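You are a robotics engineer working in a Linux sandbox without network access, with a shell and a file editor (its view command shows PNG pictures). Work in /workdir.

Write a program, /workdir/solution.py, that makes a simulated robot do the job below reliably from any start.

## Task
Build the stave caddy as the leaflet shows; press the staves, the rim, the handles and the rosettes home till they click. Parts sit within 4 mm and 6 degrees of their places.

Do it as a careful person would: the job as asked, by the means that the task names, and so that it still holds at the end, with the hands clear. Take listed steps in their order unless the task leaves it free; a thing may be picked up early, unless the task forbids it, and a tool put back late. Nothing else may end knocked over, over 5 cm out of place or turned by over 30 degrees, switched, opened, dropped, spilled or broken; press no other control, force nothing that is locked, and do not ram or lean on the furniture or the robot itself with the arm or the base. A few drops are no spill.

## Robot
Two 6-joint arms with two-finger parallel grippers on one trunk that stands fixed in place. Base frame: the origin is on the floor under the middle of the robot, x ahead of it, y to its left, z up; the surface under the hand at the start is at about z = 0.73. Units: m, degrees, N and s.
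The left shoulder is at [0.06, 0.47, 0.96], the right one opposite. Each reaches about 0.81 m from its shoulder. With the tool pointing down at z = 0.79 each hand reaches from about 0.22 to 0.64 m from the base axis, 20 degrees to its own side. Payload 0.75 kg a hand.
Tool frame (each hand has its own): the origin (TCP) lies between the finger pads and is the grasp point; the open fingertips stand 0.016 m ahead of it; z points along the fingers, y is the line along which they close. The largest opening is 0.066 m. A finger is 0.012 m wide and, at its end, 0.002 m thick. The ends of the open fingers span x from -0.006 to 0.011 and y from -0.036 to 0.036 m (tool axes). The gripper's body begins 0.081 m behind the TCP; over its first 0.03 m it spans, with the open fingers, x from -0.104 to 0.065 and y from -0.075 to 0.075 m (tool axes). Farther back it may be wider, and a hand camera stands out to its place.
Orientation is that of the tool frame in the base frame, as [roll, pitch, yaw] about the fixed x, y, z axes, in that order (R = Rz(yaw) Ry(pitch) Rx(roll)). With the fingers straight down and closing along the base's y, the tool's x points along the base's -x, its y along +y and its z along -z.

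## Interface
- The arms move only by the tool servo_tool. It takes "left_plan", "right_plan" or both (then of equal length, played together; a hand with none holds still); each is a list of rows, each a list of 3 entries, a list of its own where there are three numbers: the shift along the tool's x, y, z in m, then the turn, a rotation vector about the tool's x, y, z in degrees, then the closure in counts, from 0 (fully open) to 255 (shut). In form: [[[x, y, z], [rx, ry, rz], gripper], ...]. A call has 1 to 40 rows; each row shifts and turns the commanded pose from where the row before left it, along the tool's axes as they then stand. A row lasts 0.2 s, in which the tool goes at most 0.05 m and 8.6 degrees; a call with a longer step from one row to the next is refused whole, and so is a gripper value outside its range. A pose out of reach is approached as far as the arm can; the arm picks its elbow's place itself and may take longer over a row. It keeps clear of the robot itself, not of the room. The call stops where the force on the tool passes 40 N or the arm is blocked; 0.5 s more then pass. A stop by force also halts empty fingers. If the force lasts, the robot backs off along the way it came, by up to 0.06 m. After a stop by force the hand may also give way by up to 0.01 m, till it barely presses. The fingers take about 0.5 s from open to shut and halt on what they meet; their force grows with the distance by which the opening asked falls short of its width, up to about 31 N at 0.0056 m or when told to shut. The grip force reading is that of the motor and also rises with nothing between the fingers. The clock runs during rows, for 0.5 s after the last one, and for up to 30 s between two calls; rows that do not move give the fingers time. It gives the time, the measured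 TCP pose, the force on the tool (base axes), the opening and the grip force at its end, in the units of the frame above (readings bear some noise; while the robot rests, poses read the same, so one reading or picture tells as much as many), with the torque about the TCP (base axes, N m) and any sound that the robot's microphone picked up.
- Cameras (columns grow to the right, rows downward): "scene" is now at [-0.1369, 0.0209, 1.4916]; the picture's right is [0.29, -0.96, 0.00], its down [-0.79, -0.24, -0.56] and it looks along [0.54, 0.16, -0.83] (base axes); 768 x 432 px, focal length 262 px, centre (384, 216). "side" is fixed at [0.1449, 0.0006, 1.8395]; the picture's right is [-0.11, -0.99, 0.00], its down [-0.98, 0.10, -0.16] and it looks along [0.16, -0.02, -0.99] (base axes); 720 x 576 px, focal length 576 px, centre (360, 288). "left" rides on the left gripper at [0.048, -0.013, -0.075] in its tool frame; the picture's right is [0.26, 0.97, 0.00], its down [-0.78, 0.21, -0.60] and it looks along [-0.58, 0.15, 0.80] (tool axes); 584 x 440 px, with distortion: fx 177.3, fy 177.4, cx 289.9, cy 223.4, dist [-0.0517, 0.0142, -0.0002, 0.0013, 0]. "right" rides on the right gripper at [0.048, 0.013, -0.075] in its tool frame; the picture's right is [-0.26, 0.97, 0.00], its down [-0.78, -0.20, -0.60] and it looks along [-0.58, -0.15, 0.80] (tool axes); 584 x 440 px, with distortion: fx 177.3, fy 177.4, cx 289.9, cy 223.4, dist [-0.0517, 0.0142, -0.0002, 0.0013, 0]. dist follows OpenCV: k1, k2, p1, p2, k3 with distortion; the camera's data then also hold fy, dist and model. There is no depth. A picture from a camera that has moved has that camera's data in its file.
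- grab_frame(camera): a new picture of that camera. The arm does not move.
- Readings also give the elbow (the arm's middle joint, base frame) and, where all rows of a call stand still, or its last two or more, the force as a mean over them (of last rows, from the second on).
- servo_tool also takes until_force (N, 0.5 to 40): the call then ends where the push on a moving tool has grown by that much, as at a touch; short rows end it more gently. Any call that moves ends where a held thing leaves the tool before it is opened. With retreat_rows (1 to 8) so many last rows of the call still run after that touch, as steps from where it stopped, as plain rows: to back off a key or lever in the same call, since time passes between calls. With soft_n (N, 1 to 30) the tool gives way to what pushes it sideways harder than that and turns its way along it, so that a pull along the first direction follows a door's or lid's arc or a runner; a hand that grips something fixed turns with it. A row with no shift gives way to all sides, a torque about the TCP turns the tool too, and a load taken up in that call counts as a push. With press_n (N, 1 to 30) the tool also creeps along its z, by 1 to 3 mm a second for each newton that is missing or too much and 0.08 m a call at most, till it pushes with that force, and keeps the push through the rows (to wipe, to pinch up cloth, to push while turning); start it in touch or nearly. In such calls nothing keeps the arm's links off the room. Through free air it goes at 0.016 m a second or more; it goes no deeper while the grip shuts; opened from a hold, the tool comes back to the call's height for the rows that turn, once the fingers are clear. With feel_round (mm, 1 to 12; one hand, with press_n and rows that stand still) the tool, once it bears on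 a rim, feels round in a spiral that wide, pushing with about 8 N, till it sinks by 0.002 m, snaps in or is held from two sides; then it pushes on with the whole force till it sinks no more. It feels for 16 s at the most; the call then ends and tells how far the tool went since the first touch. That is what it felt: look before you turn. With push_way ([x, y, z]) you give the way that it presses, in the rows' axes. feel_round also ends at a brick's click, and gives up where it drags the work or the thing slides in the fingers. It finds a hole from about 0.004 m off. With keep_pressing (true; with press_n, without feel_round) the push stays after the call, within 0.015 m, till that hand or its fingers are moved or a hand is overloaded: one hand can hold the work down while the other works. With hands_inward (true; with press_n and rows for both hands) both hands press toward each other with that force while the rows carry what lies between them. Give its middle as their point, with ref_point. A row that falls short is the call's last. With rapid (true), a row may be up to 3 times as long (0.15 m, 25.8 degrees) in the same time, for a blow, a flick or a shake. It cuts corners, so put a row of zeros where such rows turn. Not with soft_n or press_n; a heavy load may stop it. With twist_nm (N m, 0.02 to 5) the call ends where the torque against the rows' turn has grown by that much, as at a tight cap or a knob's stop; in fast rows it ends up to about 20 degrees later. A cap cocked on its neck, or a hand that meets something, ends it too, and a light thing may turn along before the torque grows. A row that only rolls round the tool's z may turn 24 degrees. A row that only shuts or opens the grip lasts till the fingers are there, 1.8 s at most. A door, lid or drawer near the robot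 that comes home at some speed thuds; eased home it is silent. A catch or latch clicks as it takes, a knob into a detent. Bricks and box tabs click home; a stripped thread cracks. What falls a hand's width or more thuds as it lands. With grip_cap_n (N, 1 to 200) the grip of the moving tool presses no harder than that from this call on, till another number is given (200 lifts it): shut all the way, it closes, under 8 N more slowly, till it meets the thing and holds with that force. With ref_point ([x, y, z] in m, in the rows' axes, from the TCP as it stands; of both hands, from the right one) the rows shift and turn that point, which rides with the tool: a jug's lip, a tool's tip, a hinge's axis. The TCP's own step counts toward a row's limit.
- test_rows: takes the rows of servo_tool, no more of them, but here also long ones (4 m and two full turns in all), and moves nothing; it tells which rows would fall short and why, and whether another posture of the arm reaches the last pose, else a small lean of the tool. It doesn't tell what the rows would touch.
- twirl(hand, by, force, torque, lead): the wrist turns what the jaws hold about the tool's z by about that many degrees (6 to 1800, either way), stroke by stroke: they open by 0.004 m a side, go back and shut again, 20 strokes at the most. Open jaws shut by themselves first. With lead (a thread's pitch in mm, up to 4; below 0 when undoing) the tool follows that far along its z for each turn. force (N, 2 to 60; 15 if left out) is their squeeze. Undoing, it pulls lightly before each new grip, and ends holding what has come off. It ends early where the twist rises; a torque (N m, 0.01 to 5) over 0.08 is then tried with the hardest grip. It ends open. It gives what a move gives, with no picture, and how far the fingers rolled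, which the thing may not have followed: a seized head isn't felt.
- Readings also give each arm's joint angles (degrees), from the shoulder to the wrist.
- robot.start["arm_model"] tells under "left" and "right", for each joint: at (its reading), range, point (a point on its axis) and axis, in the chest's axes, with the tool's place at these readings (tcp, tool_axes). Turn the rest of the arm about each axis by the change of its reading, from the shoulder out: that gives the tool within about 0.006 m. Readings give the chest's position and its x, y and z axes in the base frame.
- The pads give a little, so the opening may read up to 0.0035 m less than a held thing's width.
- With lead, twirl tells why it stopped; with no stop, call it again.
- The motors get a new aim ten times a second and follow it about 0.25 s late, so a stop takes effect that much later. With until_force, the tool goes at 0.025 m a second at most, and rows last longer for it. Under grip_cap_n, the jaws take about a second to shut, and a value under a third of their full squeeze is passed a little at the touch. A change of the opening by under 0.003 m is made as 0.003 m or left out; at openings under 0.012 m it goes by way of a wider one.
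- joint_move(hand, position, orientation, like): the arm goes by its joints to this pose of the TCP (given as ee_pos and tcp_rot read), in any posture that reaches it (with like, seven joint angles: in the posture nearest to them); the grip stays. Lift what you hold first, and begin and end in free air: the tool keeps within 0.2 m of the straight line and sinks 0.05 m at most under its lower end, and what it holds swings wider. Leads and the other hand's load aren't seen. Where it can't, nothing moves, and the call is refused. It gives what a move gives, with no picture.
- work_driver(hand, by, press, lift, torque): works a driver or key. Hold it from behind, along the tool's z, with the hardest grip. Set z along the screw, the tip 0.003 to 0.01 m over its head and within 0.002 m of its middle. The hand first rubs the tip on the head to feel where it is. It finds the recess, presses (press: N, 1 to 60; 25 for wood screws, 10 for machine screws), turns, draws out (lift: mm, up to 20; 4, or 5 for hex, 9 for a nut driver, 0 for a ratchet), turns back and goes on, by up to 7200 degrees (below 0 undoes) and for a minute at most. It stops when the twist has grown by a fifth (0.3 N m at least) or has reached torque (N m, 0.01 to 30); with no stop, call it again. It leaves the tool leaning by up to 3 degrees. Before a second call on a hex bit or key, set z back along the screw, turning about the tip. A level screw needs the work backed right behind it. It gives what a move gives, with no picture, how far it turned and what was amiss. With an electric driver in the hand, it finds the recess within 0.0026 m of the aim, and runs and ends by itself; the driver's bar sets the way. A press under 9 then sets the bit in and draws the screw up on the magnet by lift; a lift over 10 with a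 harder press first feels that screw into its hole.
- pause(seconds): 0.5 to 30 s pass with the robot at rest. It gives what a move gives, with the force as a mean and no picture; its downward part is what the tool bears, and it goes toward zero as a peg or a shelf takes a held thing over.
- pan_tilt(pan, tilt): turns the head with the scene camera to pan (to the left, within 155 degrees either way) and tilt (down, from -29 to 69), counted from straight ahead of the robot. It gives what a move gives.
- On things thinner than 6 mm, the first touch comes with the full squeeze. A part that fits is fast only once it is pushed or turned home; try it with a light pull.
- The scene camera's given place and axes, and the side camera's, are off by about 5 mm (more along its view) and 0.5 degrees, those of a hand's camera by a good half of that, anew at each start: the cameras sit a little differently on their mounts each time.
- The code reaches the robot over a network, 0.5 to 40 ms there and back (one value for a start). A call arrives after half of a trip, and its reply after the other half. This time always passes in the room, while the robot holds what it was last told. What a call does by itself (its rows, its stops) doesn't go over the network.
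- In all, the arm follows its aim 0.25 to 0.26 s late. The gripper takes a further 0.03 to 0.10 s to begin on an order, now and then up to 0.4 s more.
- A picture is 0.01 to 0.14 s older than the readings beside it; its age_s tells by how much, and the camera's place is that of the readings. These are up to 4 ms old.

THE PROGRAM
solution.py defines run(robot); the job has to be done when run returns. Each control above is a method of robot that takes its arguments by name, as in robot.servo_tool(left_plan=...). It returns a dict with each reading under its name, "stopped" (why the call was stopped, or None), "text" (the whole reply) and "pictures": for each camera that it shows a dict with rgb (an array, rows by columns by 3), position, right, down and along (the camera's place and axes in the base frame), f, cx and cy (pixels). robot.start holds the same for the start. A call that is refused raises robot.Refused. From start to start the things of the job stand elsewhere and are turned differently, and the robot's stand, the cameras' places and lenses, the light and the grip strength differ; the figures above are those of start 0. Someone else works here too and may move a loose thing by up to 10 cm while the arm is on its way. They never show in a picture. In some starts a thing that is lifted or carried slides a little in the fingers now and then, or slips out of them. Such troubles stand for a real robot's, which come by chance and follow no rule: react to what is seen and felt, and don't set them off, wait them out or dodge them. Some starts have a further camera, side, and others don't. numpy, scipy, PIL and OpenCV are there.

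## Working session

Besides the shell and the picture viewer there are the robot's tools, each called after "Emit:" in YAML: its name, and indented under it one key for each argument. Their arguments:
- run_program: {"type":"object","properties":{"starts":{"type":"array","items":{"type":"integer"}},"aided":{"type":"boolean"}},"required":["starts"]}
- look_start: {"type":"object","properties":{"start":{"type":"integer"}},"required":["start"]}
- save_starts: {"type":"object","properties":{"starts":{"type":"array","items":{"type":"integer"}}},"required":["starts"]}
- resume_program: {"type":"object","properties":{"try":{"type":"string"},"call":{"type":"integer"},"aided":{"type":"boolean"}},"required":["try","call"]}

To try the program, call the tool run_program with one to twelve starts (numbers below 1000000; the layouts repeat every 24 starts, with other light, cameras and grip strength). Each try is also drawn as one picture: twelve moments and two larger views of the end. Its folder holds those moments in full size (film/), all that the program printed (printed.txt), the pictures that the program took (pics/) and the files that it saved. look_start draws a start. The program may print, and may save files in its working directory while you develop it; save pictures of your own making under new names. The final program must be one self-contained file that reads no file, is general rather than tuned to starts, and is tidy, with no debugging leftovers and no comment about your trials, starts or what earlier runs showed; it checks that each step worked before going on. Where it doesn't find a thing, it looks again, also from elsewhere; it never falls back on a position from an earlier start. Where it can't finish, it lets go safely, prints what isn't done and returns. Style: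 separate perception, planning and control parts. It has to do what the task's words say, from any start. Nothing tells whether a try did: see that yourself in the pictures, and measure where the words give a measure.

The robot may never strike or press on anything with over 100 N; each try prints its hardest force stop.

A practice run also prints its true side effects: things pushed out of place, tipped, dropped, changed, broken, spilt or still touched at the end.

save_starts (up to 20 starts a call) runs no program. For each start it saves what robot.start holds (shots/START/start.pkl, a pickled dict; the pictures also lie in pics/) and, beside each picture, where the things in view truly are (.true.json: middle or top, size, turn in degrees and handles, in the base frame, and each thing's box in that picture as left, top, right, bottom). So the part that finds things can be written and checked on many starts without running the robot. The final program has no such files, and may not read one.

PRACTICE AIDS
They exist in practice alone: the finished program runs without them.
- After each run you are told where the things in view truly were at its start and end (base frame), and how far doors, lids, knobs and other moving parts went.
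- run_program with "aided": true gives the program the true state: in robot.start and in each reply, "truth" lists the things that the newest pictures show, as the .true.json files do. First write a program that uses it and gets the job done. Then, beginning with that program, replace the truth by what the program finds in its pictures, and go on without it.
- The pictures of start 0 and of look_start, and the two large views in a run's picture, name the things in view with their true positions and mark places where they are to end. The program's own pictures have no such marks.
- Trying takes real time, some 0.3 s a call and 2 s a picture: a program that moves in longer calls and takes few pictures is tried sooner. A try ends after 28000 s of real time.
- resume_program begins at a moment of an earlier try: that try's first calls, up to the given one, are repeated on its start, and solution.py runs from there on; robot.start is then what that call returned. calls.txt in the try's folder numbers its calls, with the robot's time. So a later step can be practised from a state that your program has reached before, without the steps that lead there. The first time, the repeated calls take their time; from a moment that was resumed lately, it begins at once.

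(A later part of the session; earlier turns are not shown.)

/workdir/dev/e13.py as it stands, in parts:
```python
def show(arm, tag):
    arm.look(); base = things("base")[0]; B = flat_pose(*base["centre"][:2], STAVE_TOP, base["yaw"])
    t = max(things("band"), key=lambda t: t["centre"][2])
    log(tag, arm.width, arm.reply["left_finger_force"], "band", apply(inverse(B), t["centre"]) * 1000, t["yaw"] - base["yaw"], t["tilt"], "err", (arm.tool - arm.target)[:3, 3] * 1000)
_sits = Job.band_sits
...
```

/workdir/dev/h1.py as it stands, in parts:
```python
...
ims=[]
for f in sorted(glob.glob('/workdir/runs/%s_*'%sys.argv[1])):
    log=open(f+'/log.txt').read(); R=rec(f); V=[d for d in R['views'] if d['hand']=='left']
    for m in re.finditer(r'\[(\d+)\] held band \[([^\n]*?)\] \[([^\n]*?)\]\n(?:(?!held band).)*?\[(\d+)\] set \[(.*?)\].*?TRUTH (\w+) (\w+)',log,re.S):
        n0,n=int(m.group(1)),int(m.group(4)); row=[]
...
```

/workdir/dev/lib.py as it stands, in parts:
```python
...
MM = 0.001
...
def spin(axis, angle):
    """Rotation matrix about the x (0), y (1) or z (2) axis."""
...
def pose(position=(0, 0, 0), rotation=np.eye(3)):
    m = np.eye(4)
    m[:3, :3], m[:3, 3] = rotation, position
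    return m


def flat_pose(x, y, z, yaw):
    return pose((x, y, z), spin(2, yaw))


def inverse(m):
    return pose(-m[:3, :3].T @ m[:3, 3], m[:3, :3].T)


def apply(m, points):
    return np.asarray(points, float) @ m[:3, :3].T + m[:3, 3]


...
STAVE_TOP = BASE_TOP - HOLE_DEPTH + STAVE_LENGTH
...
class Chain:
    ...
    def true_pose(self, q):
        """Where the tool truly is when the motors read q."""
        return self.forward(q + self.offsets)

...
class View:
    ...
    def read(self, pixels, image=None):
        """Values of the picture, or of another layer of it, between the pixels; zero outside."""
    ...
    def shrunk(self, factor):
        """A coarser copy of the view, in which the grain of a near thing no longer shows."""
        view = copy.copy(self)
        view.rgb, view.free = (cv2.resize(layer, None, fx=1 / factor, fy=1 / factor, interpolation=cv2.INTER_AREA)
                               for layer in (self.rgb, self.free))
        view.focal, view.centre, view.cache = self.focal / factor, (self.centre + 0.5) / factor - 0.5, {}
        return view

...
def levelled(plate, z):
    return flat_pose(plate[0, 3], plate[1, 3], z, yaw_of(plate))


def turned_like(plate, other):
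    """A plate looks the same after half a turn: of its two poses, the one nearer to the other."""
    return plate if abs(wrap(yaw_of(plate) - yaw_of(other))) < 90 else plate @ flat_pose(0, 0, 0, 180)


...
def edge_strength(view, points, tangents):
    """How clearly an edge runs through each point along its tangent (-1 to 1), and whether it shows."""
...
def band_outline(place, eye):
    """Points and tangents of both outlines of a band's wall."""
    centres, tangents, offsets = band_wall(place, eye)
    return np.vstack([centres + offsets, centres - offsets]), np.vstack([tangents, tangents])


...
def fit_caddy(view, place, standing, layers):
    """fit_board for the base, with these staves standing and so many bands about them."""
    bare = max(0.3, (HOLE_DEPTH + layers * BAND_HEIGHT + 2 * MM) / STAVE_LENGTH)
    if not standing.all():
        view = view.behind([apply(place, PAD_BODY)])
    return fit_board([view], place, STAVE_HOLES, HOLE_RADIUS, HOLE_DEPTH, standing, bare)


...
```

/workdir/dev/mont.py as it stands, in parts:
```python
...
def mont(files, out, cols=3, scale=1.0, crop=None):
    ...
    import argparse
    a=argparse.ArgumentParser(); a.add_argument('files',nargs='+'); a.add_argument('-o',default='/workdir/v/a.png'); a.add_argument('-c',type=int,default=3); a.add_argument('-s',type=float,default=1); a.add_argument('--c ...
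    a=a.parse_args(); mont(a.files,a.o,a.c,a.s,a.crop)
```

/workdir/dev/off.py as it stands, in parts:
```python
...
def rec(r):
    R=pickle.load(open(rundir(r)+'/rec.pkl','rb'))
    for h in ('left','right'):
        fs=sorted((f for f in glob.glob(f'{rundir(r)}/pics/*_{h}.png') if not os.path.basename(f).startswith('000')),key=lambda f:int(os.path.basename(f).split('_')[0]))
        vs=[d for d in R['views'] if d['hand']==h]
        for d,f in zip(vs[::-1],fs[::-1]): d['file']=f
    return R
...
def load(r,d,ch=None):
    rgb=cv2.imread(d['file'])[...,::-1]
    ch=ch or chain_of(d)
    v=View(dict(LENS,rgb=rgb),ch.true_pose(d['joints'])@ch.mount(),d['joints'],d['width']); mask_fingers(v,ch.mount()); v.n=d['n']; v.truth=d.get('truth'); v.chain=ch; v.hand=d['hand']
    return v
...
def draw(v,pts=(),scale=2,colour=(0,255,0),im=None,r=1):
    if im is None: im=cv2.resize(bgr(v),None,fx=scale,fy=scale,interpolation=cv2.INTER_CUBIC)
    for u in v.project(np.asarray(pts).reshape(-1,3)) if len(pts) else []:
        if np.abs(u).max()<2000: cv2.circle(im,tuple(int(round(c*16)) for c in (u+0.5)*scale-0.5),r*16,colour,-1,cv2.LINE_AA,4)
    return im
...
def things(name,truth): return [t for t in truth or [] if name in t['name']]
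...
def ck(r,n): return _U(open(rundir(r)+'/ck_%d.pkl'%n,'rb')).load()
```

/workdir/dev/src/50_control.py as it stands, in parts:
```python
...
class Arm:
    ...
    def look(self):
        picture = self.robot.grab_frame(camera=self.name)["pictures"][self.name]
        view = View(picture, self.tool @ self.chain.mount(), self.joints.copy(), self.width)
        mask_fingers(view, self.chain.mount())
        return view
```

```bash
cd /workdir/dev; ls ../runs/043_start2/ ../runs/043_start2/film; tail -12 ../runs/043_start2/log.txt; tail -8 ../runs/043_start12/log.txt; cat e21.py; cat mont.py
python - <<'E'
from off import *
ims=[]
for s in (2,12,4,7):
    r='043_start%d'%s; V=[d for d in rec(r)['views']][-3:]
    for d in V:
        im=cv2.imread(d['file'])[:345].copy(); cv2.putText(im,'%s %d'%(r,d['n']),(4,14),0,0.5,(0,255,255),1); ims.append(im)
mont(ims,'/workdir/v/a.png',3,1.0)
E
```

```text
../runs/043_start2/:
calls.txt
ck_121.pkl
ck_145.pkl
ck_185.pkl
ck_209.pkl
ck_234.pkl
ck_258.pkl
ck_282.pkl
ck_306.pkl
ck_329.pkl
ck_354.pkl
ck_396.pkl
ck_422.pkl
ck_70.pkl
film
film.png
log.txt
pics
printed.txt
rec.pkl
solution.py

../runs/043_start2/film:
00_0s.png
01_25s.png
02_59s.png
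03_86s.png
04_129s.png
05_165s.png
06_233s.png
07_292s.png
08_404s.png
09_499s.png
10_650s.png
11_718s.png
    ~~~~^^
  File "solution.py", line 2162, in slip_on_bands
    self.persist(self.left, self.take_band, self.put_band, self.band_sits)
    ~~~~~~~~~~~~^^^^^^^^^^^^^^^^^^^^^^^^^^^^^^^^^^^^^^^^^^^^^^^^^^^^^^^^^^
  File "solution.py", line 1930, in persist
    if not arm.holds and sits(arm):
                         ~~~~^^^^^
  File "solution.py", line 2540, in band_sits
    if not good and len(on) > self.layers: checkpoint(self, "hung"); raise RuntimeError("hung")
                                                                     ^^^^^^^^^^^^^^^^^^^^^^^^^^
RuntimeError: hung

  File "solution.py", line 1930, in persist
    if not arm.holds and sits(arm):
                         ~~~~^^^^^
  File "solution.py", line 2540, in band_sits
    if not good and len(on) > self.layers: checkpoint(self, "hung"); raise RuntimeError("hung")
                                                                     ^^^^^^^^^^^^^^^^^^^^^^^^^^
RuntimeError: hung

ERR = [(4, 0, 0), (-4, 0, 0), (4, 2, 2), (-4, -2, -2)]
def show(job, arm, tag, band):
    arm.look()
    on = [t for t in things("band") if np.linalg.norm(t["centre"][:2] - band[:2, 3]) < 0.05]
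    b = things("base")
    if on and b:
        t = max(on, key=lambda t: t["centre"][2]); b = b[0]
        B = turned_like(flat_pose(*b["centre"][:2], STAVE_TOP, b["yaw"]), band)
        log(tag, apply(inverse(B), t["centre"]) / MM, "yaw", wrap(t["yaw"] - b["yaw"], 180), "tilt", t["tilt"], "base", b["centre"][:2], "w", arm.width, "tcp", apply(inverse(band), arm.at(TCP)) / MM)
def put_band(self, arm):
    view = self.hover(arm, self.band_places(-0.022))
    load, squashed, backing = sight_held_band(view, arm.tool, arm.load)
    self.confirm_caddy(arm, view.behind([apply(arm.tool @ squashed, bar) for bar in BAND_BODY]))
    true = min(self.band_places(0), key=lambda place: gap(place, arm.tool @ load)[1])
    e = ERR[self.layers]; band = true @ flat_pose(e[0] * MM, e[1] * MM, 0, e[2]); log("ERR", e)

    def wall_at(along, out, up, roll):
        return band @ pose(np.array([along * np.sign(inverse(load)[0, 3]), out, up]) * MM, spin(0, -roll)) @ pose((0, -BAND_HALF[1], 0)) @ inverse(load)

    arm.move(wall_at(-6, 39, 8, 9))
    arm.settle(wall_at(-6, 39, 6, 9), within=0.8 * MM)
    arm.move(wall_at(-6, 39, -1, 9), stride=0.004, free=False)
    show(self, arm, "set", true)
    arm.grip(arm.width + 3.2 * MM)
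    arm.move(wall_at(-6, 39, -1, -3), stride=0.003, free=False)
    show(self, arm, "droop", true)
    arm.move(wall_at(8, 39, -2, -3), stride=0.003, free=False)
    show(self, arm, "plus", true)
    arm.move(wall_at(1, 39, -2, -3), stride=0.003, free=False)
    show(self, arm, "back", true)
    arm.move(wall_at(1, 49, -2, 3), stride=0.003, free=False)
    show(self, arm, "drawn", true)
    arm.move(wall_at(1, 49, -9, 9), stride=0.003, free=False)
    show(self, arm, "low", true)
    arm.grip(0.015)
    arm.rise(0.05)
Job.put_band = put_band
def band_sits(self, arm):
    arm.closure = 0; self.seek_caddy(arm)
    for turn, lean in ((0, 35), (40, 25)):
        self.look_at(arm, self.places["base"][:3, 3] + 0.04 * UP, 0.2, turn, lean)
    on = [t for t in things("band") if np.linalg.norm(t["centre"][:2] - self.places["base"][:2, 3]) < 0.04]
    good = len(on) == self.layers + 1 and all(t["tilt"] < 4 for t in on) and max(t["centre"][2] for t in on) < self.layer_height(1)
    log("TRUTH", good, [(t["centre"], t["yaw"], t["tilt"]) for t in on[-1:]])
    if not good and len(on) > self.layers: checkpoint(self, "hung"); raise SystemError
    return good
Job.band_sits = band_sits
@guarded
def run(robot):
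    job = restore(robot, CK)
    job.slip_on_bands()
import sys, cv2, numpy as np, os
def mont(files, out, cols=3, scale=1.0, crop=None):
    ims=[]
    for f in files:
        im=cv2.imread(f) if isinstance(f,str) else f
        if crop: im=im[crop[1]:crop[3],crop[0]:crop[2]]
        im=cv2.resize(im,None,fx=scale,fy=scale,interpolation=cv2.INTER_CUBIC if scale>1 else cv2.INTER_AREA)
        if isinstance(f,str): cv2.putText(im,os.path.basename(f)[:-4],(4,14),0,0.5,(0,255,255),1)
        ims.append(im)
    H=max(i.shape[0] for i in ims); W=max(i.shape[1] for i in ims)
    ims=[cv2.copyMakeBorder(i,0,H-i.shape[0]+2,0,W-i.shape[1]+2,0) for i in ims]
    while len(ims)%cols: ims.append(np.zeros_like(ims[0]))
    cv2.imwrite(out,np.vstack([np.hstack(ims[i:i+cols]) for i in range(0,len(ims),cols)]))
if __name__=='__main__':
    import argparse
    a=argparse.ArgumentParser(); a.add_argument('files',nargs='+'); a.add_argument('-o',default='/workdir/v/a.png'); a.add_argument('-c',type=int,default=3); a.add_argument('-s',type=float,default=1); a.add_argument('--crop',type=int,nargs=4)
    a=a.parse_args(); mont(a.files,a.o,a.c,a.s,a.crop)
```

View /workdir/v/a.png

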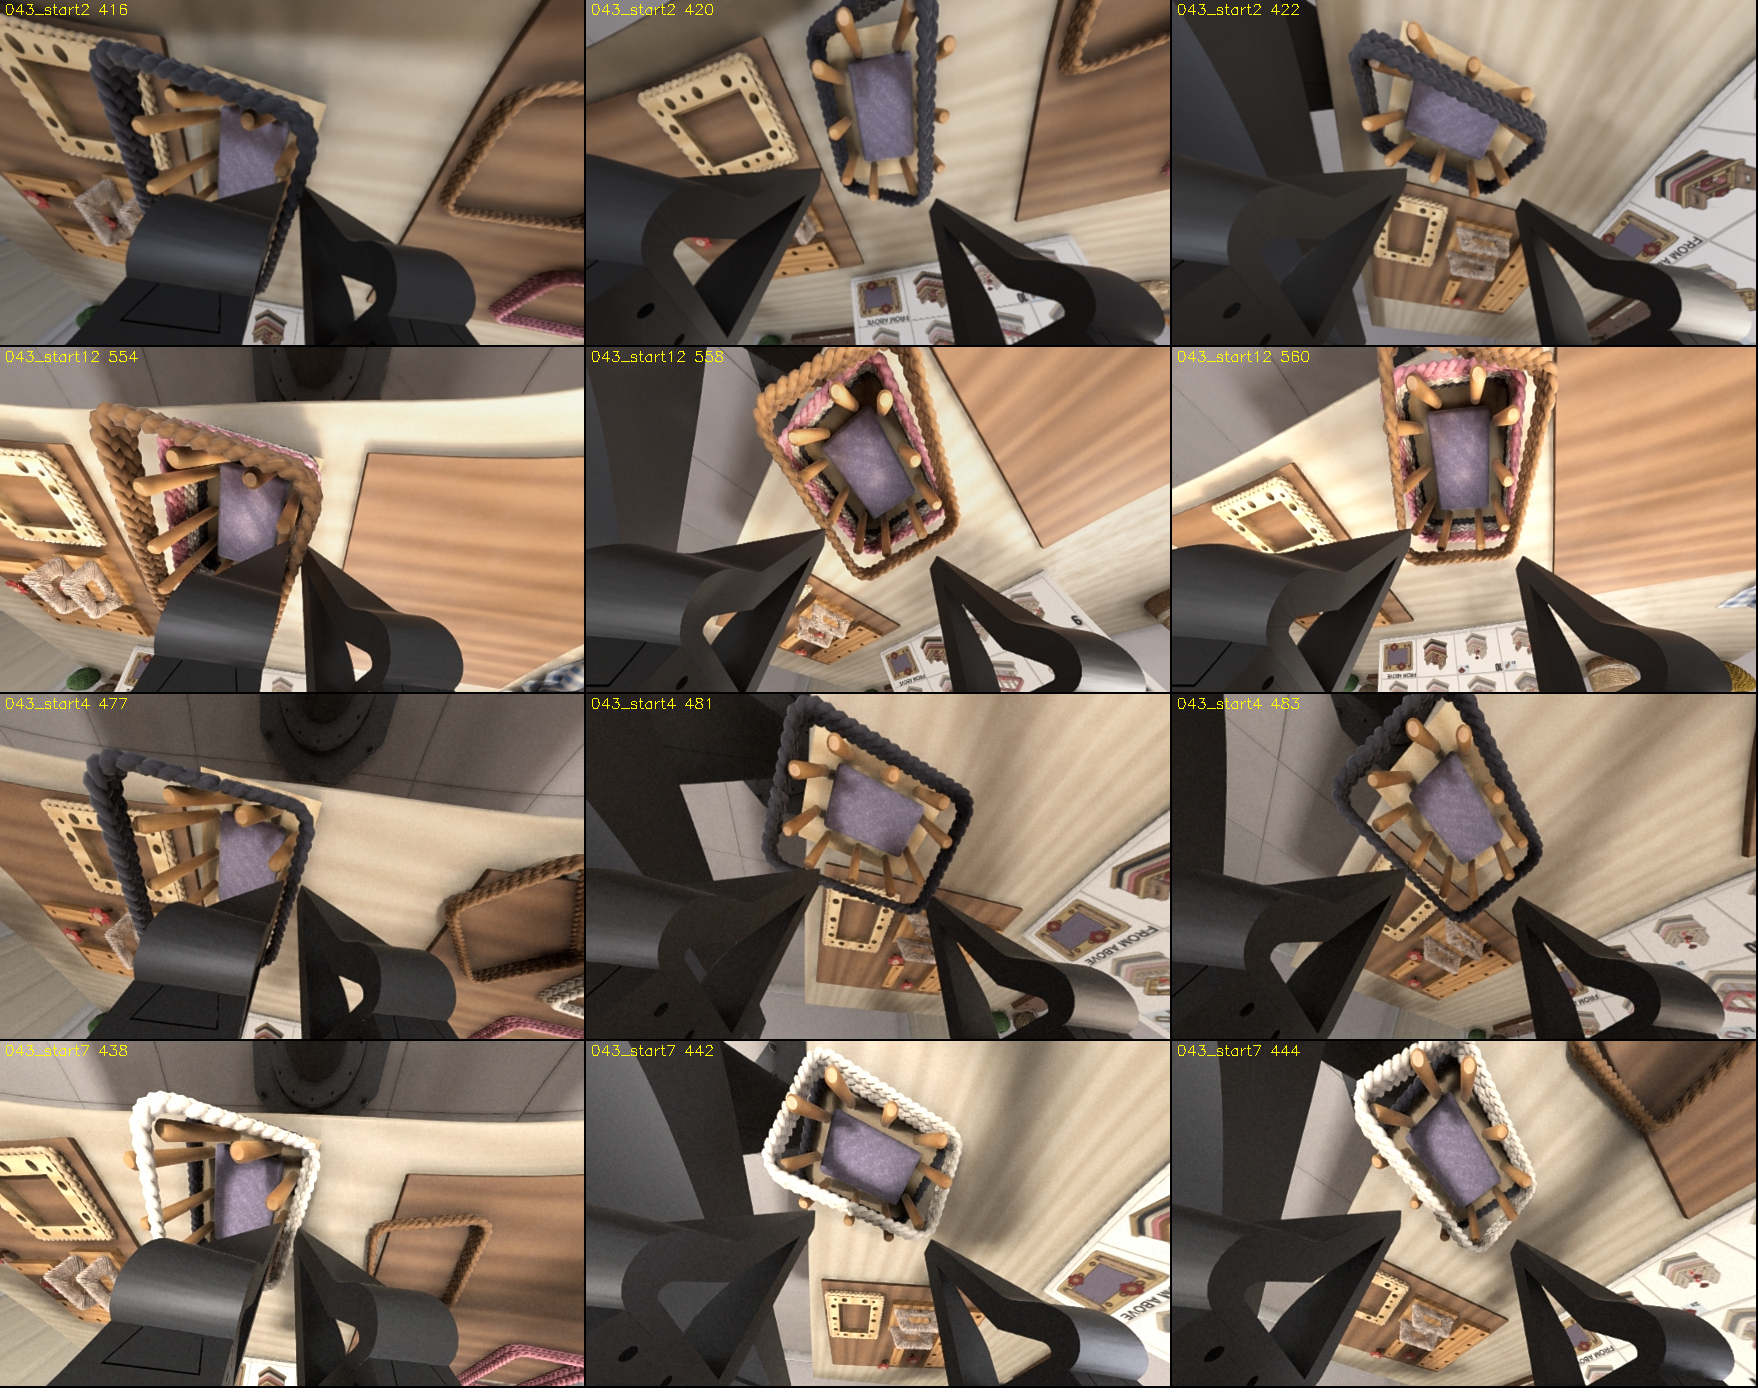

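```bash
cd /workdir/dev; ls -t e*.py | head -30; grep -n "grip(" e1[0-9].py e2*.py e[0-9].py | grep -i -v "^e21" | cut -c1-170 | head -50; ls ../runs | sed 's/_start.*//' | uniq -c | tr '\n' ' '; grep -l "squash\|cap " ../runs/*/log.txt | head
```

```text
e20.py
e21.py
e16.py
e15.py
e14.py
e11.py
e13.py
e12.py
e9.py
e10.py
e8.py
ed.py
e7.py
e6.py
e5.py
e4.py
e3.py
e2.py
e1.py
e10.py:19:            try: arm.grip(w * MM, grip_cap_n=cap)
e10.py:30:        arm.grip(0.02, grip_cap_n=200); arm.look()
e15.py:16:    arm.grip(0.026); arm.rise(0.055); job.left.look(); job.park(job.left)
e5.py:10:        a.grip(0.05)
e5.py:23:        a.move(shifted(a.tool, [0, 0, 0.05]), free=False); a.grip(OPEN)
e6.py:19:            a.grip(0); state(a, "gripped"); G = a.tool
e6.py:33:            a.press(a.tool, foot, [0, 0, 0]); a.grip(0.025)
      1 003       3 004       2 005       2 006       1 007       6 008       1 009       1 010       1 011       1 012       1 013       1 014       1 015       1 016       2 017       2 018       2 019       2 020       2 021       1 022       1 023       1 024       1 025       1 026       1 027       1 028       1 029       1 030       1 031       1 032       1 033       1 034       6 035       1 036       1 037       1 038       1 039       8 040       1 041       1 042      10 043 
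```

```bash
cd /workdir/dev; python - <<'E'
from off import *
for s,n in ((2,413),(12,551),(4,474),(7,435),(3,437)):
    r='043_start%d'%s
    print(r)
    for c in rec(r)['calls']:
        if n-8<=c[0]<=n+5 or False:
            d=c[3]
            if c[1]!='grab_frame': print('  ',c[0],c[1],c[2],'w',d.get('left_width'),'ff',d.get('left_finger_force'),'F',d.get('left_wrist_force'),d.get('heard'))
    for d in rec(r)['views']:
        if d['n']>n:
            b=things('base',d['truth'])[0]
            t=max((t for t in things('band',d['truth']) if np.linalg.norm(np.subtract(t['centre'],b['centre'])[:2])<0.06),key=lambda t:t['centre'][2])
            print(d['n'],{k:v for k,v in t.items() if k not in('box','boxes')}, b['centre'],b['yaw']); 
            if d['n']>n+6: break
E
```

```text
043_start2
   405 servo_tool {} w 0.022 ff 0.0 F [0.2, 0.0, 1.2] None
   406 servo_tool {'grip_cap_n': 4} w 0.006 ff 4.9 F [0.0, -0.5, 4.5] None
   407 servo_tool {} w 0.006 ff 4.6 F [1.1, 0.7, -2.1] None
   408 servo_tool {} w 0.006 ff 4.9 F [-0.5, 0.0, 0.3] None
   410 servo_tool {} w 0.006 ff 4.2 F [1.9, -4.3, -0.9] None
   411 servo_tool {} w 0.006 ff 4.4 F [2.0, -3.5, -0.6] None
   412 servo_tool {} w 0.006 ff 4.5 F [-1.3, 1.9, 0.7] None
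   413 servo_tool {} w 0.006 ff 4.7 F [1.0, -1.6, 3.3] None
   414 servo_tool {'grip_cap_n': 200} w 0.0092 ff 0.3 F [-0.5, -0.1, 1.4] None
   415 servo_tool {} w 0.0096 ff 1.9 F [1.5, -3.2, -0.4] None
   417 servo_tool {'grip_cap_n': 200} w 0.0146 ff 0.3 F [0.7, -3.7, -2.1] None
   418 servo_tool {} w 0.0146 ff 0.3 F [-0.6, -0.9, -2.1] None
416 {'name': 'plaited band', 'centre': [0.314, -0.025, 0.832], 'size': [0.135, 0.103, 0.018], 'yaw': -12.0, 'tilt': 8, 'foot_top_z': [0.812, 0.852]} [0.313, -0.027, 0.74] -12.0
420 {'name': 'plaited band', 'centre': [0.312, -0.024, 0.805], 'size': [0.135, 0.103, 0.018], 'yaw': -10.0, 'tilt': 39, 'foot_top_z': [0.765, 0.846]} [0.315, -0.012, 0.739] -10.0
043_start12
   543 servo_tool {} w 0.0062 ff 4.0 F [0.3, 0.4, -0.1] None
   545 servo_tool {} w 0.0062 ff 3.9 F [2.1, -4.9, -1.1] None
   546 servo_tool {} w 0.0062 ff 3.3 F [0.2, 0.3, 0.0] None
   547 servo_tool {} w 0.0062 ff 3.8 F [-1.4, 3.0, -0.6] None
   548 servo_tool {} w 0.0062 ff 4.0 F [0.3, -1.5, -1.1] None
   549 servo_tool {} w 0.0062 ff 3.9 F [1.8, -3.6, -1.8] None
   550 servo_tool {} w 0.0062 ff 3.8 F [0.4, -0.6, 0.7] None
   551 servo_tool {} w 0.0062 ff 4.5 F [0.5, 0.3, 3.6] None
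   552 servo_tool {'grip_cap_n': 200} w 0.0092 ff 1.6 F [-0.1, 0.2, 1.8] None
   553 servo_tool {} w 0.0092 ff 1.2 F [0.8, -4.0, -2.2] None
   555 servo_tool {'grip_cap_n': 200} w 0.0154 ff 0.6 F [-1.0, -0.7, -1.0] None
   556 servo_tool {} w 0.0152 ff 0.1 F [0.8, -0.3, -2.2] None
554 {'name': 'plaited band', 'centre': [0.318, -0.024, 0.834], 'size': [0.135, 0.103, 0.018], 'yaw': -14.0, 'tilt': 8, 'foot_top_z': [0.815, 0.853]} [0.318, -0.027, 0.741] 166.0
558 {'name': 'plaited band', 'centre': [0.318, -0.017, 0.829], 'size': [0.135, 0.103, 0.018], 'yaw': -22.0, 'tilt': 19, 'foot_top_z': [0.798, 0.861]} [0.319, -0.027, 0.739] 167.0
043_start4
   466 servo_tool {} w 0.0061 ff 5.2 F [0.9, -0.8, 0.3] None
   468 servo_tool {} w 0.0061 ff 4.9 F [2.2, -3.0, -0.1] None
   469 servo_tool {} w 0.0061 ff 5.1 F [2.9, -3.7, -1.1] None
   470 servo_tool {} w 0.0061 ff 4.7 F [2.7, -4.9, -1.0] None
   471 servo_tool {} w 0.0061 ff 4.9 F [-1.7, 0.8, 0.4] None
   472 servo_tool {} w 0.0061 ff 5.3 F [-2.0, 3.1, 0.0] None
   473 servo_tool {} w 0.0061 ff 4.9 F [1.6, -1.6, -1.2] None
   474 servo_tool {} w 0.0061 ff 5.1 F [-0.2, -1.6, 5.6] None
   475 servo_tool {'grip_cap_n': 200} w 0.0099 ff 0.8 F [-0.4, -0.1, 0.1] None
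   476 servo_tool {} w 0.0096 ff 0.1 F [2.8, -3.5, -0.8] None
   478 servo_tool {'grip_cap_n': 200} w 0.0148 ff 0.0 F [2.0, -2.4, -0.9] None
   479 servo_tool {} w 0.0148 ff 0.1 F [-0.1, -0.1, -1.9] None
477 {'name': 'plaited band', 'centre': [0.347, -0.016, 0.823], 'size': [0.135, 0.103, 0.018], 'yaw': 172.0, 'tilt': 20, 'foot_top_z': [0.797, 0.849]} [0.346, -0.019, 0.739] 172.0
481 {'name': 'plaited band', 'centre': [0.347, -0.016, 0.823], 'size': [0.135, 0.103, 0.018], 'yaw': 172.0, 'tilt': 20, 'foot_top_z': [0.797, 0.849]} [0.346, -0.019, 0.739] 172.0
043_start7
   427 servo_tool {} w 0.0063 ff 4.8 F [1.0, -0.8, 1.1] None
   429 servo_tool {} w 0.0063 ff 4.5 F [0.9, -3.5, -1.2] None
   430 servo_tool {} w 0.0063 ff 5.1 F [0.4, -1.1, 1.6] None
   431 servo_tool {} w 0.0063 ff 4.7 F [-0.1, 2.1, -0.9] None
   432 servo_tool {} w 0.0063 ff 4.8 F [0.0, -0.3, -0.6] None
   433 servo_tool {} w 0.0063 ff 4.6 F [1.7, -1.8, -0.5] None
   434 servo_tool {} w 0.0063 ff 4.3 F [0.2, 0.3, -0.7] None
   435 servo_tool {} w 0.0063 ff 5.2 F [0.3, 0.4, 2.9] None
   436 servo_tool {'grip_cap_n': 200} w 0.0099 ff 0.6 F [0.4, 0.7, 0.4] None
   437 servo_tool {} w 0.0091 ff 0.0 F [1.9, -3.8, -0.6] None
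   439 servo_tool {'grip_cap_n': 200} w 0.0152 ff 0.0 F [-0.2, 0.7, -0.5] None
   440 servo_tool {} w 0.0152 ff 0.0 F [-0.7, -0.1, -1.8] None
438 {'name': 'plaited band', 'centre': [0.301, -0.009, 0.806], 'size': [0.135, 0.103, 0.018], 'yaw': -13.0, 'tilt': 38, 'foot_top_z': [0.766, 0.846]} [0.299, -0.021, 0.739] -12.0
442 {'name': 'plaited band', 'centre': [0.301, -0.009, 0.806], 'size': [0.135, 0.103, 0.018], 'yaw': -13.0, 'tilt': 38, 'foot_top_z': [0.766, 0.846]} [0.299, -0.021, 0.739] -12.0
043_start3
   429 servo_tool {} w 0.0217 ff 0.1 F [-1.1, 0.8, -0.9] None
   430 servo_tool {} w 0.0217 ff 0.1 F [0.8, 0.6, 1.6] None
   431 servo_tool {'grip_cap_n': 4} w 0.006 ff 4.9 F [0.6, 0.6, 2.8] None
   432 servo_tool {} w 0.006 ff 4.9 F [-0.9, 0.4, -1.8] None
   433 servo_tool {} w 0.006 ff 4.5 F [1.2, -0.7, -0.4] None
   435 servo_tool {} w 0.006 ff 5.1 F [1.5, -3.1, -0.2] None
   436 servo_tool {} w 0.006 ff 4.9 F [2.4, -2.4, -1.4] None
   437 servo_tool {} w 0.006 ff 4.8 F [0.5, -0.4, 4.3] None
   438 servo_tool {'grip_cap_n': 200} w 0.0092 ff 1.5 F [-0.6, 0.1, -0.1] None
   439 servo_tool {} w 0.009 ff 0.7 F [1.9, -2.5, -1.7] None
   441 servo_tool {'grip_cap_n': 200} w 0.015 ff 0.0 F [0.6, -0.7, -0.9] None
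   442 servo_tool {} w 0.015 ff 0.1 F [0.4, -0.3, -2.4] None
440 {'name': 'plaited band', 'centre': [0.31, 0.015, 0.834], 'size': [0.135, 0.103, 0.018], 'yaw': -16.0, 'tilt': 1, 'foot_top_z': [0.824, 0.844]} [0.311, 0.014, 0.739] 164.0
444 {'name': 'plaited band', 'centre': [0.312, 0.014, 0.775], 'size': [0.135, 0.103, 0.018], 'yaw': -16.0, 'tilt': 0, 'foot_top_z': [0.766, 0.784]} [0.311, 0.014, 0.739] 164.0
```

```bash
cd /workdir/dev; cat e10.py; for r in $(grep -l "grip(w \* MM" ../runs/*/solution.py); do echo $r; grep -v ">>" $(dirname $r)/log.txt | cut -c1-220 | tail -40; done
```

```text
@guarded
def run(robot):
    job = restore(robot, CK)
    arm = job.left; job.colour = "black"
    band = job.seek_band("black")
    easy, grip, band, _ = best_transfer(arm.chain, band_grips(), 0.022, (either_way(band), job.band_blocks(), 0.1),
                                            (job.band_places(0.018), job.stave_blocks(), 0.04))
    t = min(things("band"), key=lambda t: np.linalg.norm(t["centre"][:2] - band[:2, 3]))
    band = turned_like(flat_pose(*t["centre"][:2], TRAY, t["yaw"]), band)
    tool = band @ grip
    arm.travel(shifted(tool, 0.016 * UP), SAFE_HEIGHT, 0.022)
    arm.settle(shifted(tool, 0.016 * UP))
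    for w, cap in ((0, 1), (0, 1), (0, 2), (0, 3)):
        t = min(things("band"), key=lambda t: np.linalg.norm(t["centre"][:2] - band[:2, 3]))
        band = turned_like(flat_pose(*t["centre"][:2], TRAY, t["yaw"]), band); tool = band @ grip
        arm.move(tool, stride=0.008); arm.settle(tool, within=MM, tries=2)
        for k in range(3):
            try: arm.grip(w * MM, grip_cap_n=cap)
            except Trouble as e: log(e)
            log(arm.width, arm.reply["left_finger_force"])
        w0 = arm.width; f0 = arm.reply["left_finger_force"]
        try: arm.rise(0.02)
        except Trouble as e: log(e)
        arm.look()
        t = min(things("band"), key=lambda t: np.linalg.norm(t["centre"][:2] - band[:2, 3]))
        log(w, cap, arm.closure, w0, f0, arm.width, arm.reply["left_finger_force"], t)
        try: arm.move(shifted(tool, MM * UP), stride=0.008)
        except Trouble as e: log(e)
        arm.grip(0.02, grip_cap_n=200); arm.look()
../runs/026_start9/solution.py
[464] 9 220 0.0096 0.0 0.0096 0.0 {'name': 'plaited band', 'centre': [0.592, 0.216, 0.747], 'size': [0.135, 0.103, 0.018], 'yaw': -88.0, 'tilt': 0, 'foot_top_z': [0.738, 0.756]}
[472] 8.5 222 0.0094 0.1 0.0094 0.1 {'name': 'plaited band', 'centre': [0.59, 0.217, 0.747], 'size': [0.135, 0.103, 0.018], 'yaw': -88.0, 'tilt': 0, 'foot_top_z': [0.738, 0.756]}
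[483] 8 224 0.0088 0.1 0.0088 0.0 {'name': 'plaited band', 'centre': [0.591, 0.216, 0.747], 'size': [0.135, 0.103, 0.018], 'yaw': -88.0, 'tilt': 0, 'foot_top_z': [0.738, 0.756]}
[493] Traceback (most recent call last):
  File "solution.py", line 2017, in run
    try: f(robot)
         ~^^^^^^^
  File "solution.py", line 2040, in run
    arm.rise(0.02); arm.look()
    ~~~~~~~~^^^^^^
  File "solution.py", line 1225, in rise
    self.move(shifted(self.target, height * UP), stride=stride, free=False)
    ~~~~~~~~~^^^^^^^^^^^^^^^^^^^^^^^^^^^^^^^^^^^^^^^^^^^^^^^^^^^^^^^^^^^^^^
  File "solution.py", line 1156, in move
    self.send(self.aims_along(waypoints, stride), rest)
    ~~~~~~~~~^^^^^^^^^^^^^^^^^^^^^^^^^^^^^^^^^^^^^^^^^^
  File "solution.py", line 1975, in send
    try: _send(self, aims, *a, **k)
         ~~~~~^^^^^^^^^^^^^^^^^^^^^
  File "solution.py", line 1131, in send
    raise Trouble("the %s arm was stopped: %s" % (self.name, self.reply["stopped"]))
<run_path>.Trouble: the left arm was stopped: stopped in row 4 (left hand): the held thing left the tool; the commanded pose is now the measured one

../runs/027_start9/solution.py
[471] 7 200 228 0.0076 0.1 0.0076 0.0 {'name': 'plaited band', 'centre': [0.594, 0.216, 0.747], 'size': [0.135, 0.103, 0.018], 'yaw': -89.0, 'tilt': 0, 'foot_top_z': [0.738, 0.756]}
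[484] 6.5 200 230 0.0048 19.4 0.0048 19.6 {'name': 'plaited band', 'centre': [0.589, 0.216, 0.765], 'size': [0.135, 0.103, 0.018], 'yaw': -88.0, 'tilt': 1, 'foot_top_z': [0.756, 0.775]}
[494] Traceback (most recent call last):
  File "solution.py", line 2017, in run
    try: f(robot)
         ~^^^^^^^
  File "solution.py", line 2041, in run
    arm.grip(w * MM, grip_cap_n=cap); arm.send([], rest=4); w0 = arm.width; f0 = arm.reply["left_finger_force"]
    ~~~~~~~~^^^^^^^^^^^^^^^^^^^^^^^^
  File "solution.py", line 1185, in grip
    self.send([], rest=4, **options)
    ~~~~~~~~~^^^^^^^^^^^^^^^^^^^^^^^
  File "solution.py", line 1975, in send
    try: _send(self, aims, *a, **k)
         ~~~~~^^^^^^^^^^^^^^^^^^^^^
  File "solution.py", line 1131, in send
    raise Trouble("the %s arm was stopped: %s" % (self.name, self.reply["stopped"]))
<run_path>.Trouble: the left arm was stopped: stopped in row 2 (left hand): the held thing left the tool; the commanded pose is now the measured one

../runs/028_start9/solution.py
[468] 0.006 4.1
[469] 0.0062 3.4
[470] 0.0062 3.5
[472] 0 1 255 0.0062 3.5 0.0062 3.7 {'name': 'plaited band', 'centre': [0.592, 0.217, 0.765], 'size': [0.135, 0.103, 0.018], 'yaw': -89.0, 'tilt': 1, 'foot_top_z': [0.756, 0.775]}
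[478] 0.0072 1.8
[479] 0.007 0.8
[480] 0.007 0.5
[482] 0 1 255 0.007 0.5 0.007 0.7 {'name': 'plaited band', 'centre': [0.591, 0.218, 0.77], 'size': [0.135, 0.103, 0.018], 'yaw': -89.0, 'tilt': 0, 'foot_top_z': [0.761, 0.78]}
[489] 0.006 3.7
[490] 0.006 4.2
[491] 0.006 4.5
[493] 0 2 255 0.006 4.5 0.006 5.1 {'name': 'plaited band', 'centre': [0.584, 0.218, 0.772], 'size': [0.135, 0.103, 0.018], 'yaw': -89.0, 'tilt': 0, 'foot_top_z': [0.763, 0.782]}
[498] 0.007 2.4
[499] 0.0068 27.5
[500] 0.006 4.2
[502] 0 3 255 0.006 4.2 0.006 4.9 {'name': 'plaited band', 'centre': [0.579, 0.218, 0.765], 'size': [0.135, 0.103, 0.018], 'yaw': -89.0, 'tilt': 1, 'foot_top_z': [0.755, 0.775]}
```

```bash
cd /workdir/dev; cat > h2.py <<'E'
from off import *
import re,sys
ims=[]
for f in sorted(glob.glob('/workdir/runs/%s_*'%sys.argv[1])):
    log=open(f+'/log.txt').read(); R=rec(f); V=[d for d in R['views'] if d['hand']=='left']
    for m in re.finditer(r'\[(\d+)\] set \[(.*?)\].*?TRUTH (\w+) (\w+)',log,re.S):
        n=int(m.group(1)); d=[d for d in V if d['n']>n][0]; v=load(f,d); T=v.chain.true_pose(d['joints'])
        b=things('base',d['truth'])[0]
        t=max((t for t in things('band',d['truth']) if np.linalg.norm(np.subtract(t['centre'],b['centre'])[:2])<0.06),key=lambda t:t['centre'][2])
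        if t['tilt']<3 or t['tilt']>12: continue
        k=[int(x) for x in re.findall(r'ck_(\d+)',' '.join(os.listdir(f)))]; 
        j=ck(f,max(x for x in k if x<n)); 
        own=fit_caddy(v,j.places['base'],j.standing,j.layers)[0]
        B=flat_pose(*b['centre'][:2],STAVE_TOP,b['yaw'])
        O=turned_like(levelled(own,STAVE_TOP),B)
        if apply(inverse(O),T[:3,3])[1]<0: B=B@flat_pose(0,0,0,180); O=O@flat_pose(0,0,0,180)
        c=apply(inverse(B),t['centre']); sc=[]; im=draw(v,scale=1)
        for sgn,col in ((1,(0,255,0)),(-1,(0,0,255))):
            P=O@pose(c,spin(0,sgn*t['tilt']))@pose((0,0,-0.009))
            sc.append(edge_strength(v.shrunk(2),*band_outline(P,v.eye))[0].mean())
            im=draw(v,band_outline(P,v.eye)[0],1,col,im)
        print(f[-2:],n,m.group(4),'c',c/MM,'tilt',t['tilt'],'far-down/far-up',np.array(sc),'tcp',apply(inverse(O),T[:3,3])/MM)
        cv2.putText(im,'%s %d %s'%(f[-7:],d['n'],m.group(4)),(5,15),0,0.5,(0,255,255)); ims.append(im[:300,40:400])
mont(ims,'/workdir/v/a.png',4,1.2)
E
python h2.py 043
```

```text
12 469 True c [-1.36  1.77  2.  ] tilt 4 far-down/far-up [0.19 0.17] tcp [-19.45  49.91  11.99]
12 497 True c [0. 0. 0.] tilt 6 far-down/far-up [0.16 0.15] tcp [-20.64  54.06  10.25]
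12 523 True c [0.73 1.21 1.  ] tilt 9 far-down/far-up [0.05 0.07] tcp [-20.84  55.61  11.27]
12 551 False c [-0.73  2.91  2.  ] tilt 8 far-down/far-up [0.08 0.07] tcp [-22.76  52.73  12.99]
16 526 True c [-1.19  0.77 -2.  ] tilt 8 far-down/far-up [0.28 0.24] tcp [-19.86  50.35  13.89]
16 582 True c [-1.2   0.75  1.  ] tilt 5 far-down/far-up [0.13 0.14] tcp [-18.04  51.06  14.54]
t2 413 False c [0.56 2.16 0.  ] tilt 8 far-down/far-up [0.14 0.13] tcp [-22.48  50.23  11.8 ]
t3 529 True c [-1.24  0.69 -4.  ] tilt 5 far-down/far-up [0.2  0.12] tcp [-19.2   49.81  12.07]
```

View /workdir/v/a.png

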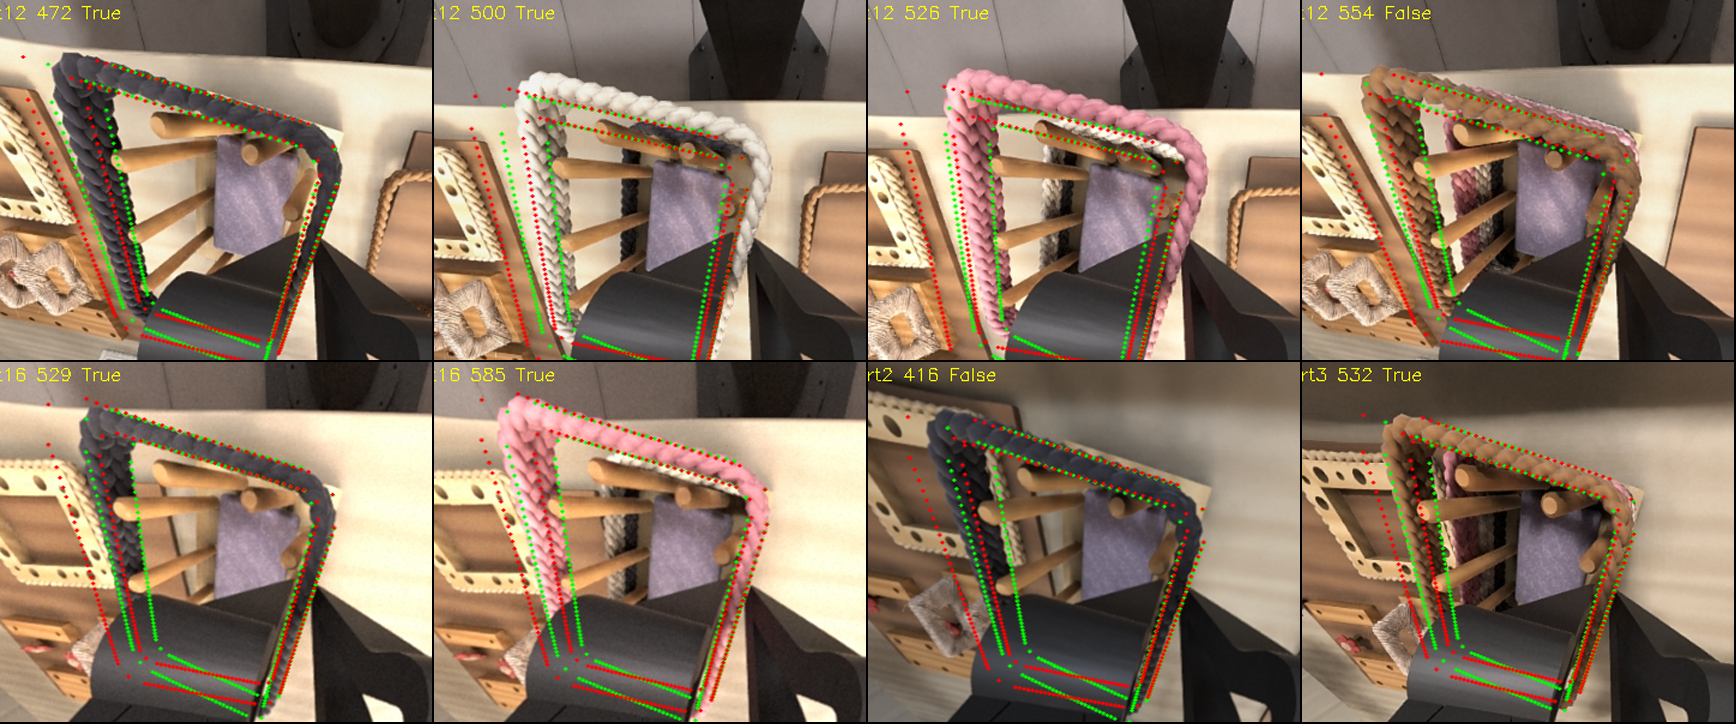

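```bash
cd /workdir/dev; for r in 029 030 031 032 033 034 035 040 041 042; do f=$(ls -d ../runs/${r}_* | head -1); echo "== $f"; awk '/def put_band/{c++} c>=1' $f/solution.py | awk '/def put_band/{p=1} /def band_sits/{p=0} p' | grep -E "arm\.(move|grip|settle|rise)|stroke|\"\"\"" | cut -c1-170 | tail -14; done 2>&1 | head -130; grep -E "^\[[0-9]+\] (ERR|set|droop|plus|back|drawn|low|TRUTH)" ../runs/042*/log.txt | cut -c1-150
```

```text
== ../runs/029_start9
        """The grip squashes the band: its far wall is kept above the staves and springs out as the fingers open."""
        arm.move(shifted(tool, (depth + 5 * MM) * UP))
        arm.settle(shifted(tool, (depth + 4 * MM) * UP), within=0.8 * MM)
        arm.move(tool, stride=0.004)
        arm.grip(0.018)
        arm.rise(0.05)
== ../runs/030_start9
        """The grip squashes the band: its far wall is kept above the staves and springs out as the fingers open."""
        arm.move(tool(0.039, 0.005))
        arm.settle(tool(0.039, 0.004), within=0.8 * MM)
        arm.move(tool(0.039, 0), stride=0.004, free=False)
        arm.grip(width)
        arm.move(tool(0.048, 0), stride=0.003, free=False)
        arm.move(tool(0.048, -0.02), stride=0.004, free=False)
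        arm.grip(0.016)
        arm.rise(0.05)
== ../runs/031_start23
        """A grip squashes a band. So its gripped wall is set on the staves and the fingers are only loosened:
        the band springs back, tips level in them, and can be drawn over the staves."""
        arm.move(wall_at(0.039, 0.005))
        arm.settle(wall_at(0.039, 0.004), within=0.8 * MM)
        arm.move(wall_at(0.039, 0), stride=0.004, free=False)
        arm.grip(arm.width + 3.2 * MM)
        arm.move(wall_at(0.0475, 0), wall_at(0.0475, -0.004), stride=0.003, free=False)
        arm.grip(0.015)
        arm.rise(0.05)
== ../runs/032_start23
        """A grip squashes a band. So its gripped wall is set on the staves and the fingers are only loosened:
        the band springs back, tips level in them, and can be drawn over the staves."""
        arm.move(wall_at(0.039, 0.005))
        arm.settle(wall_at(0.039, 0.004), within=0.8 * MM)
        arm.move(wall_at(0.039, 0), stride=0.004, free=False)
        arm.grip(arm.width + 3.2 * MM)
        arm.move(wall_at(0.0475, 0), wall_at(0.0475, -0.004), stride=0.003, free=False)
        arm.grip(0.015)
        arm.rise(0.05)
== ../runs/033_start23
        """A grip squashes a band. So its gripped wall is set on the staves and the fingers are only loosened:
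        the band springs back, tips level in them, and can be drawn over the staves."""
        arm.move(wall_at(0.039, 0.005))
        arm.settle(wall_at(0.039, 0.004), within=0.8 * MM)
        arm.move(wall_at(0.039, 0), stride=0.004, free=False)
        arm.grip(arm.width + 3.2 * MM)
        arm.move(wall_at(0.0475, 0), wall_at(0.0475, -0.004), stride=0.003, free=False)
        arm.grip(0.015)
        arm.rise(0.05)
== ../runs/034_start23
        """A grip squashes a band. So its gripped wall is set on the staves and the fingers are only loosened:
        the band springs back, tips level in them, and can be drawn over the staves."""
        arm.move(wall_at(0.039, 0.005))
        arm.settle(wall_at(0.039, 0.004), within=0.8 * MM)
        arm.move(wall_at(0.039, 0), stride=0.004, free=False)
        arm.grip(arm.width + 3.2 * MM)
        arm.move(wall_at(0.0475, 0), wall_at(0.0475, -0.004), stride=0.003, free=False)
        arm.grip(0.015)
        arm.rise(0.05)
== ../runs/035_start10
        """A grip squashes a band. So its gripped wall is set on the staves and the fingers are only loosened:
        the band springs back, tips level in them, and can be drawn over the staves."""
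        arm.move(wall_at(0.039, 0.008))
        arm.settle(wall_at(0.039, 0.006), within=0.8 * MM)
        arm.move(wall_at(0.039, -0.001), stride=0.004, free=False)
        arm.grip(arm.width + 3.2 * MM)
        arm.move(wall_at(0.0475, 0), wall_at(0.0475, -0.004), stride=0.003, free=False)
        arm.grip(0.015)
        arm.rise(0.05)
== ../runs/040_start12
        """A grip squashes a band. So its gripped wall is set on the staves and the fingers are only loosened:
        the band springs back, tips level in them, and can be drawn over the staves."""
        arm.move(wall_at(0.039, 0.008))
        arm.settle(wall_at(0.039, 0.006), within=0.8 * MM)
        arm.move(wall_at(0.039, -0.001), stride=0.004, free=False)
        arm.grip(arm.width + 3.2 * MM)
        arm.move(wall_at(0.0475, 0), wall_at(0.0475, -0.004), stride=0.003, free=False)
        arm.grip(0.015)
        arm.rise(0.05)
== ../runs/041_start21
        arm.move(wall_at(0.0475, 0), wall_at(0.0475, -0.004), stride=0.003, free=False)
        arm.grip(0.015)
        arm.rise(0.05)
    arm.move(wall_at(0, 39, 8, 9))
    arm.settle(wall_at(0, 39, 6, 9), within=0.8 * MM)
    arm.move(wall_at(0, 39, -1, 9), stride=0.004, free=False)
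    arm.grip(arm.width + 3.2 * MM)
    arm.move(wall_at(0, 39, -1, 0), stride=0.003, free=False)
    arm.move(wall_at(5, 39, -1, 0), stride=0.003, free=False)
    arm.move(wall_at(-5, 39, -1, 0), stride=0.003, free=False)
    arm.move(wall_at(0, 39, -1, 0), wall_at(0, 49, -1, 4), stride=0.003, free=False)
    arm.move(wall_at(0, 49, -8, 9), stride=0.003, free=False)
    arm.grip(0.015)
    arm.rise(0.05)
== ../runs/042_start21
        arm.move(wall_at(0.0475, 0), wall_at(0.0475, -0.004), stride=0.003, free=False)
        arm.grip(0.015)
        arm.rise(0.05)
    arm.move(wall_at(-6, 39, 8, 9))
    arm.settle(wall_at(-6, 39, 6, 9), within=0.8 * MM)
    arm.move(wall_at(-6, 39, -1, 9), stride=0.004, free=False)
    arm.grip(arm.width + 3.2 * MM)
    arm.move(wall_at(-6, 39, -1, -3), stride=0.003, free=False)
    arm.move(wall_at(8, 39, -2, -3), stride=0.003, free=False)
    arm.move(wall_at(1, 39, -2, -3), stride=0.003, free=False)
    arm.move(wall_at(1, 49, -2, 3), stride=0.003, free=False)
    arm.move(wall_at(1, 49, -9, 9), stride=0.003, free=False)
    arm.grip(0.015)
    arm.rise(0.05)
[426] ERR (4, 0, 0)
[434] set [-0.14 -7.07 18.  ] yaw 0.0 tilt 9 base [0.355, -0.011] w 0.0062 tcp [18.57 41.35 20.6 ]
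[437] droop [-1.25 -6.2  -3.  ] yaw 0.0 tilt 15 base [0.355, -0.011] w 0.0092 tcp [17.05 39.47 17.69]
[439] plus [  2.45 -11.79   0.  ] yaw -3.0 tilt 12 base [0.355, -0.01] w 0.0095 tcp [25.73 34.64 16.81]
[441] back [ 2.21 -9.8   1.  ] yaw -1.0 tilt 14 base [0.355, -0.01] w 0.0095 tcp [24.17 37.27 19.7 ]
[443] drawn [ 2.11 -0.75  2.  ] yaw 0.0 tilt 10 base [0.355, -0.01] w 0.0097 tcp [22.45 48.03 18.25]
[445] low [1.99 0.24 0.  ] yaw 0.0 tilt 4 base [0.355, -0.01] w 0.0097 tcp [22.66 50.27 11.73]
[453] TRUTH True [([0.355, -0.01, 0.757], -6.0, 0)]
[472] ERR (-4, 0, 0)
[476] set [ 2.72 -5.71 17.  ] yaw 1.0 tilt 9 base [0.355, -0.01] w 0.0062 tcp [-21.84  42.95  21.27]
[479] droop [ 3.47 -3.6   2.  ] yaw 3.0 tilt 9 base [0.355, -0.011] w 0.0092 tcp [-22.79  40.18  18.08]
[481] plus [ 0.35 -4.99 -1.  ] yaw 5.0 tilt 12 base [0.353, -0.008] w 0.0097 tcp [-32.58  39.96  17.71]
[483] back [ 3.41 -5.78  5.  ] yaw 6.0 tilt 5 base [0.353, -0.008] w 0.0095 tcp [-31.44  38.13  16.43]
[485] drawn [0. 0. 1.] yaw 0.0 tilt 10 base [0.353, -0.008] w 0.0097 tcp [-29.15  49.28  17.85]
[487] low [-1.07  0.93 -1.  ] yaw 0.0 tilt 6 base [0.353, -0.007] w 0.0097 tcp [-29.85  52.12  11.4 ]
[495] TRUTH True [([0.351, -0.009, 0.775], -3.0, 0)]
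[508] ERR (4, 2, 2)
[516] set [ 8.19 -2.43 17.  ] yaw 3.0 tilt 9 base [0.353, -0.008] w 0.0062 tcp [-10.71  44.75  18.71]
[519] droop [ 10.06  -1.65 -15.  ] yaw 0.0 tilt 22 base [0.352, -0.009] w 0.0103 tcp [-9.14 41.94 18.11]
[521] plus [  9.03  -0.69 -13.  ] yaw 3.0 tilt 22 base [0.352, -0.009] w 0.0103 tcp [-19.6   41.    20.05]
[523] back [ 11.06  -1.61 -14.  ] yaw 3.0 tilt 24 base [0.352, -0.009] w 0.0103 tcp [-16.14  41.01  17.04]
[525] drawn [ 10.96   1.38 -16.  ] yaw 0.0 tilt 22 base [0.352, -0.009] w 0.01 tcp [-16.71  50.21  20.62]
[527] low [ 11.96   1.42 -15.  ] yaw -2.0 tilt 22 base [0.352, -0.009] w 0.0103 tcp [-15.25  52.09  15.23]
[535] TRUTH False [([0.356, -0.008, 0.817], 176.0, 22)]
```

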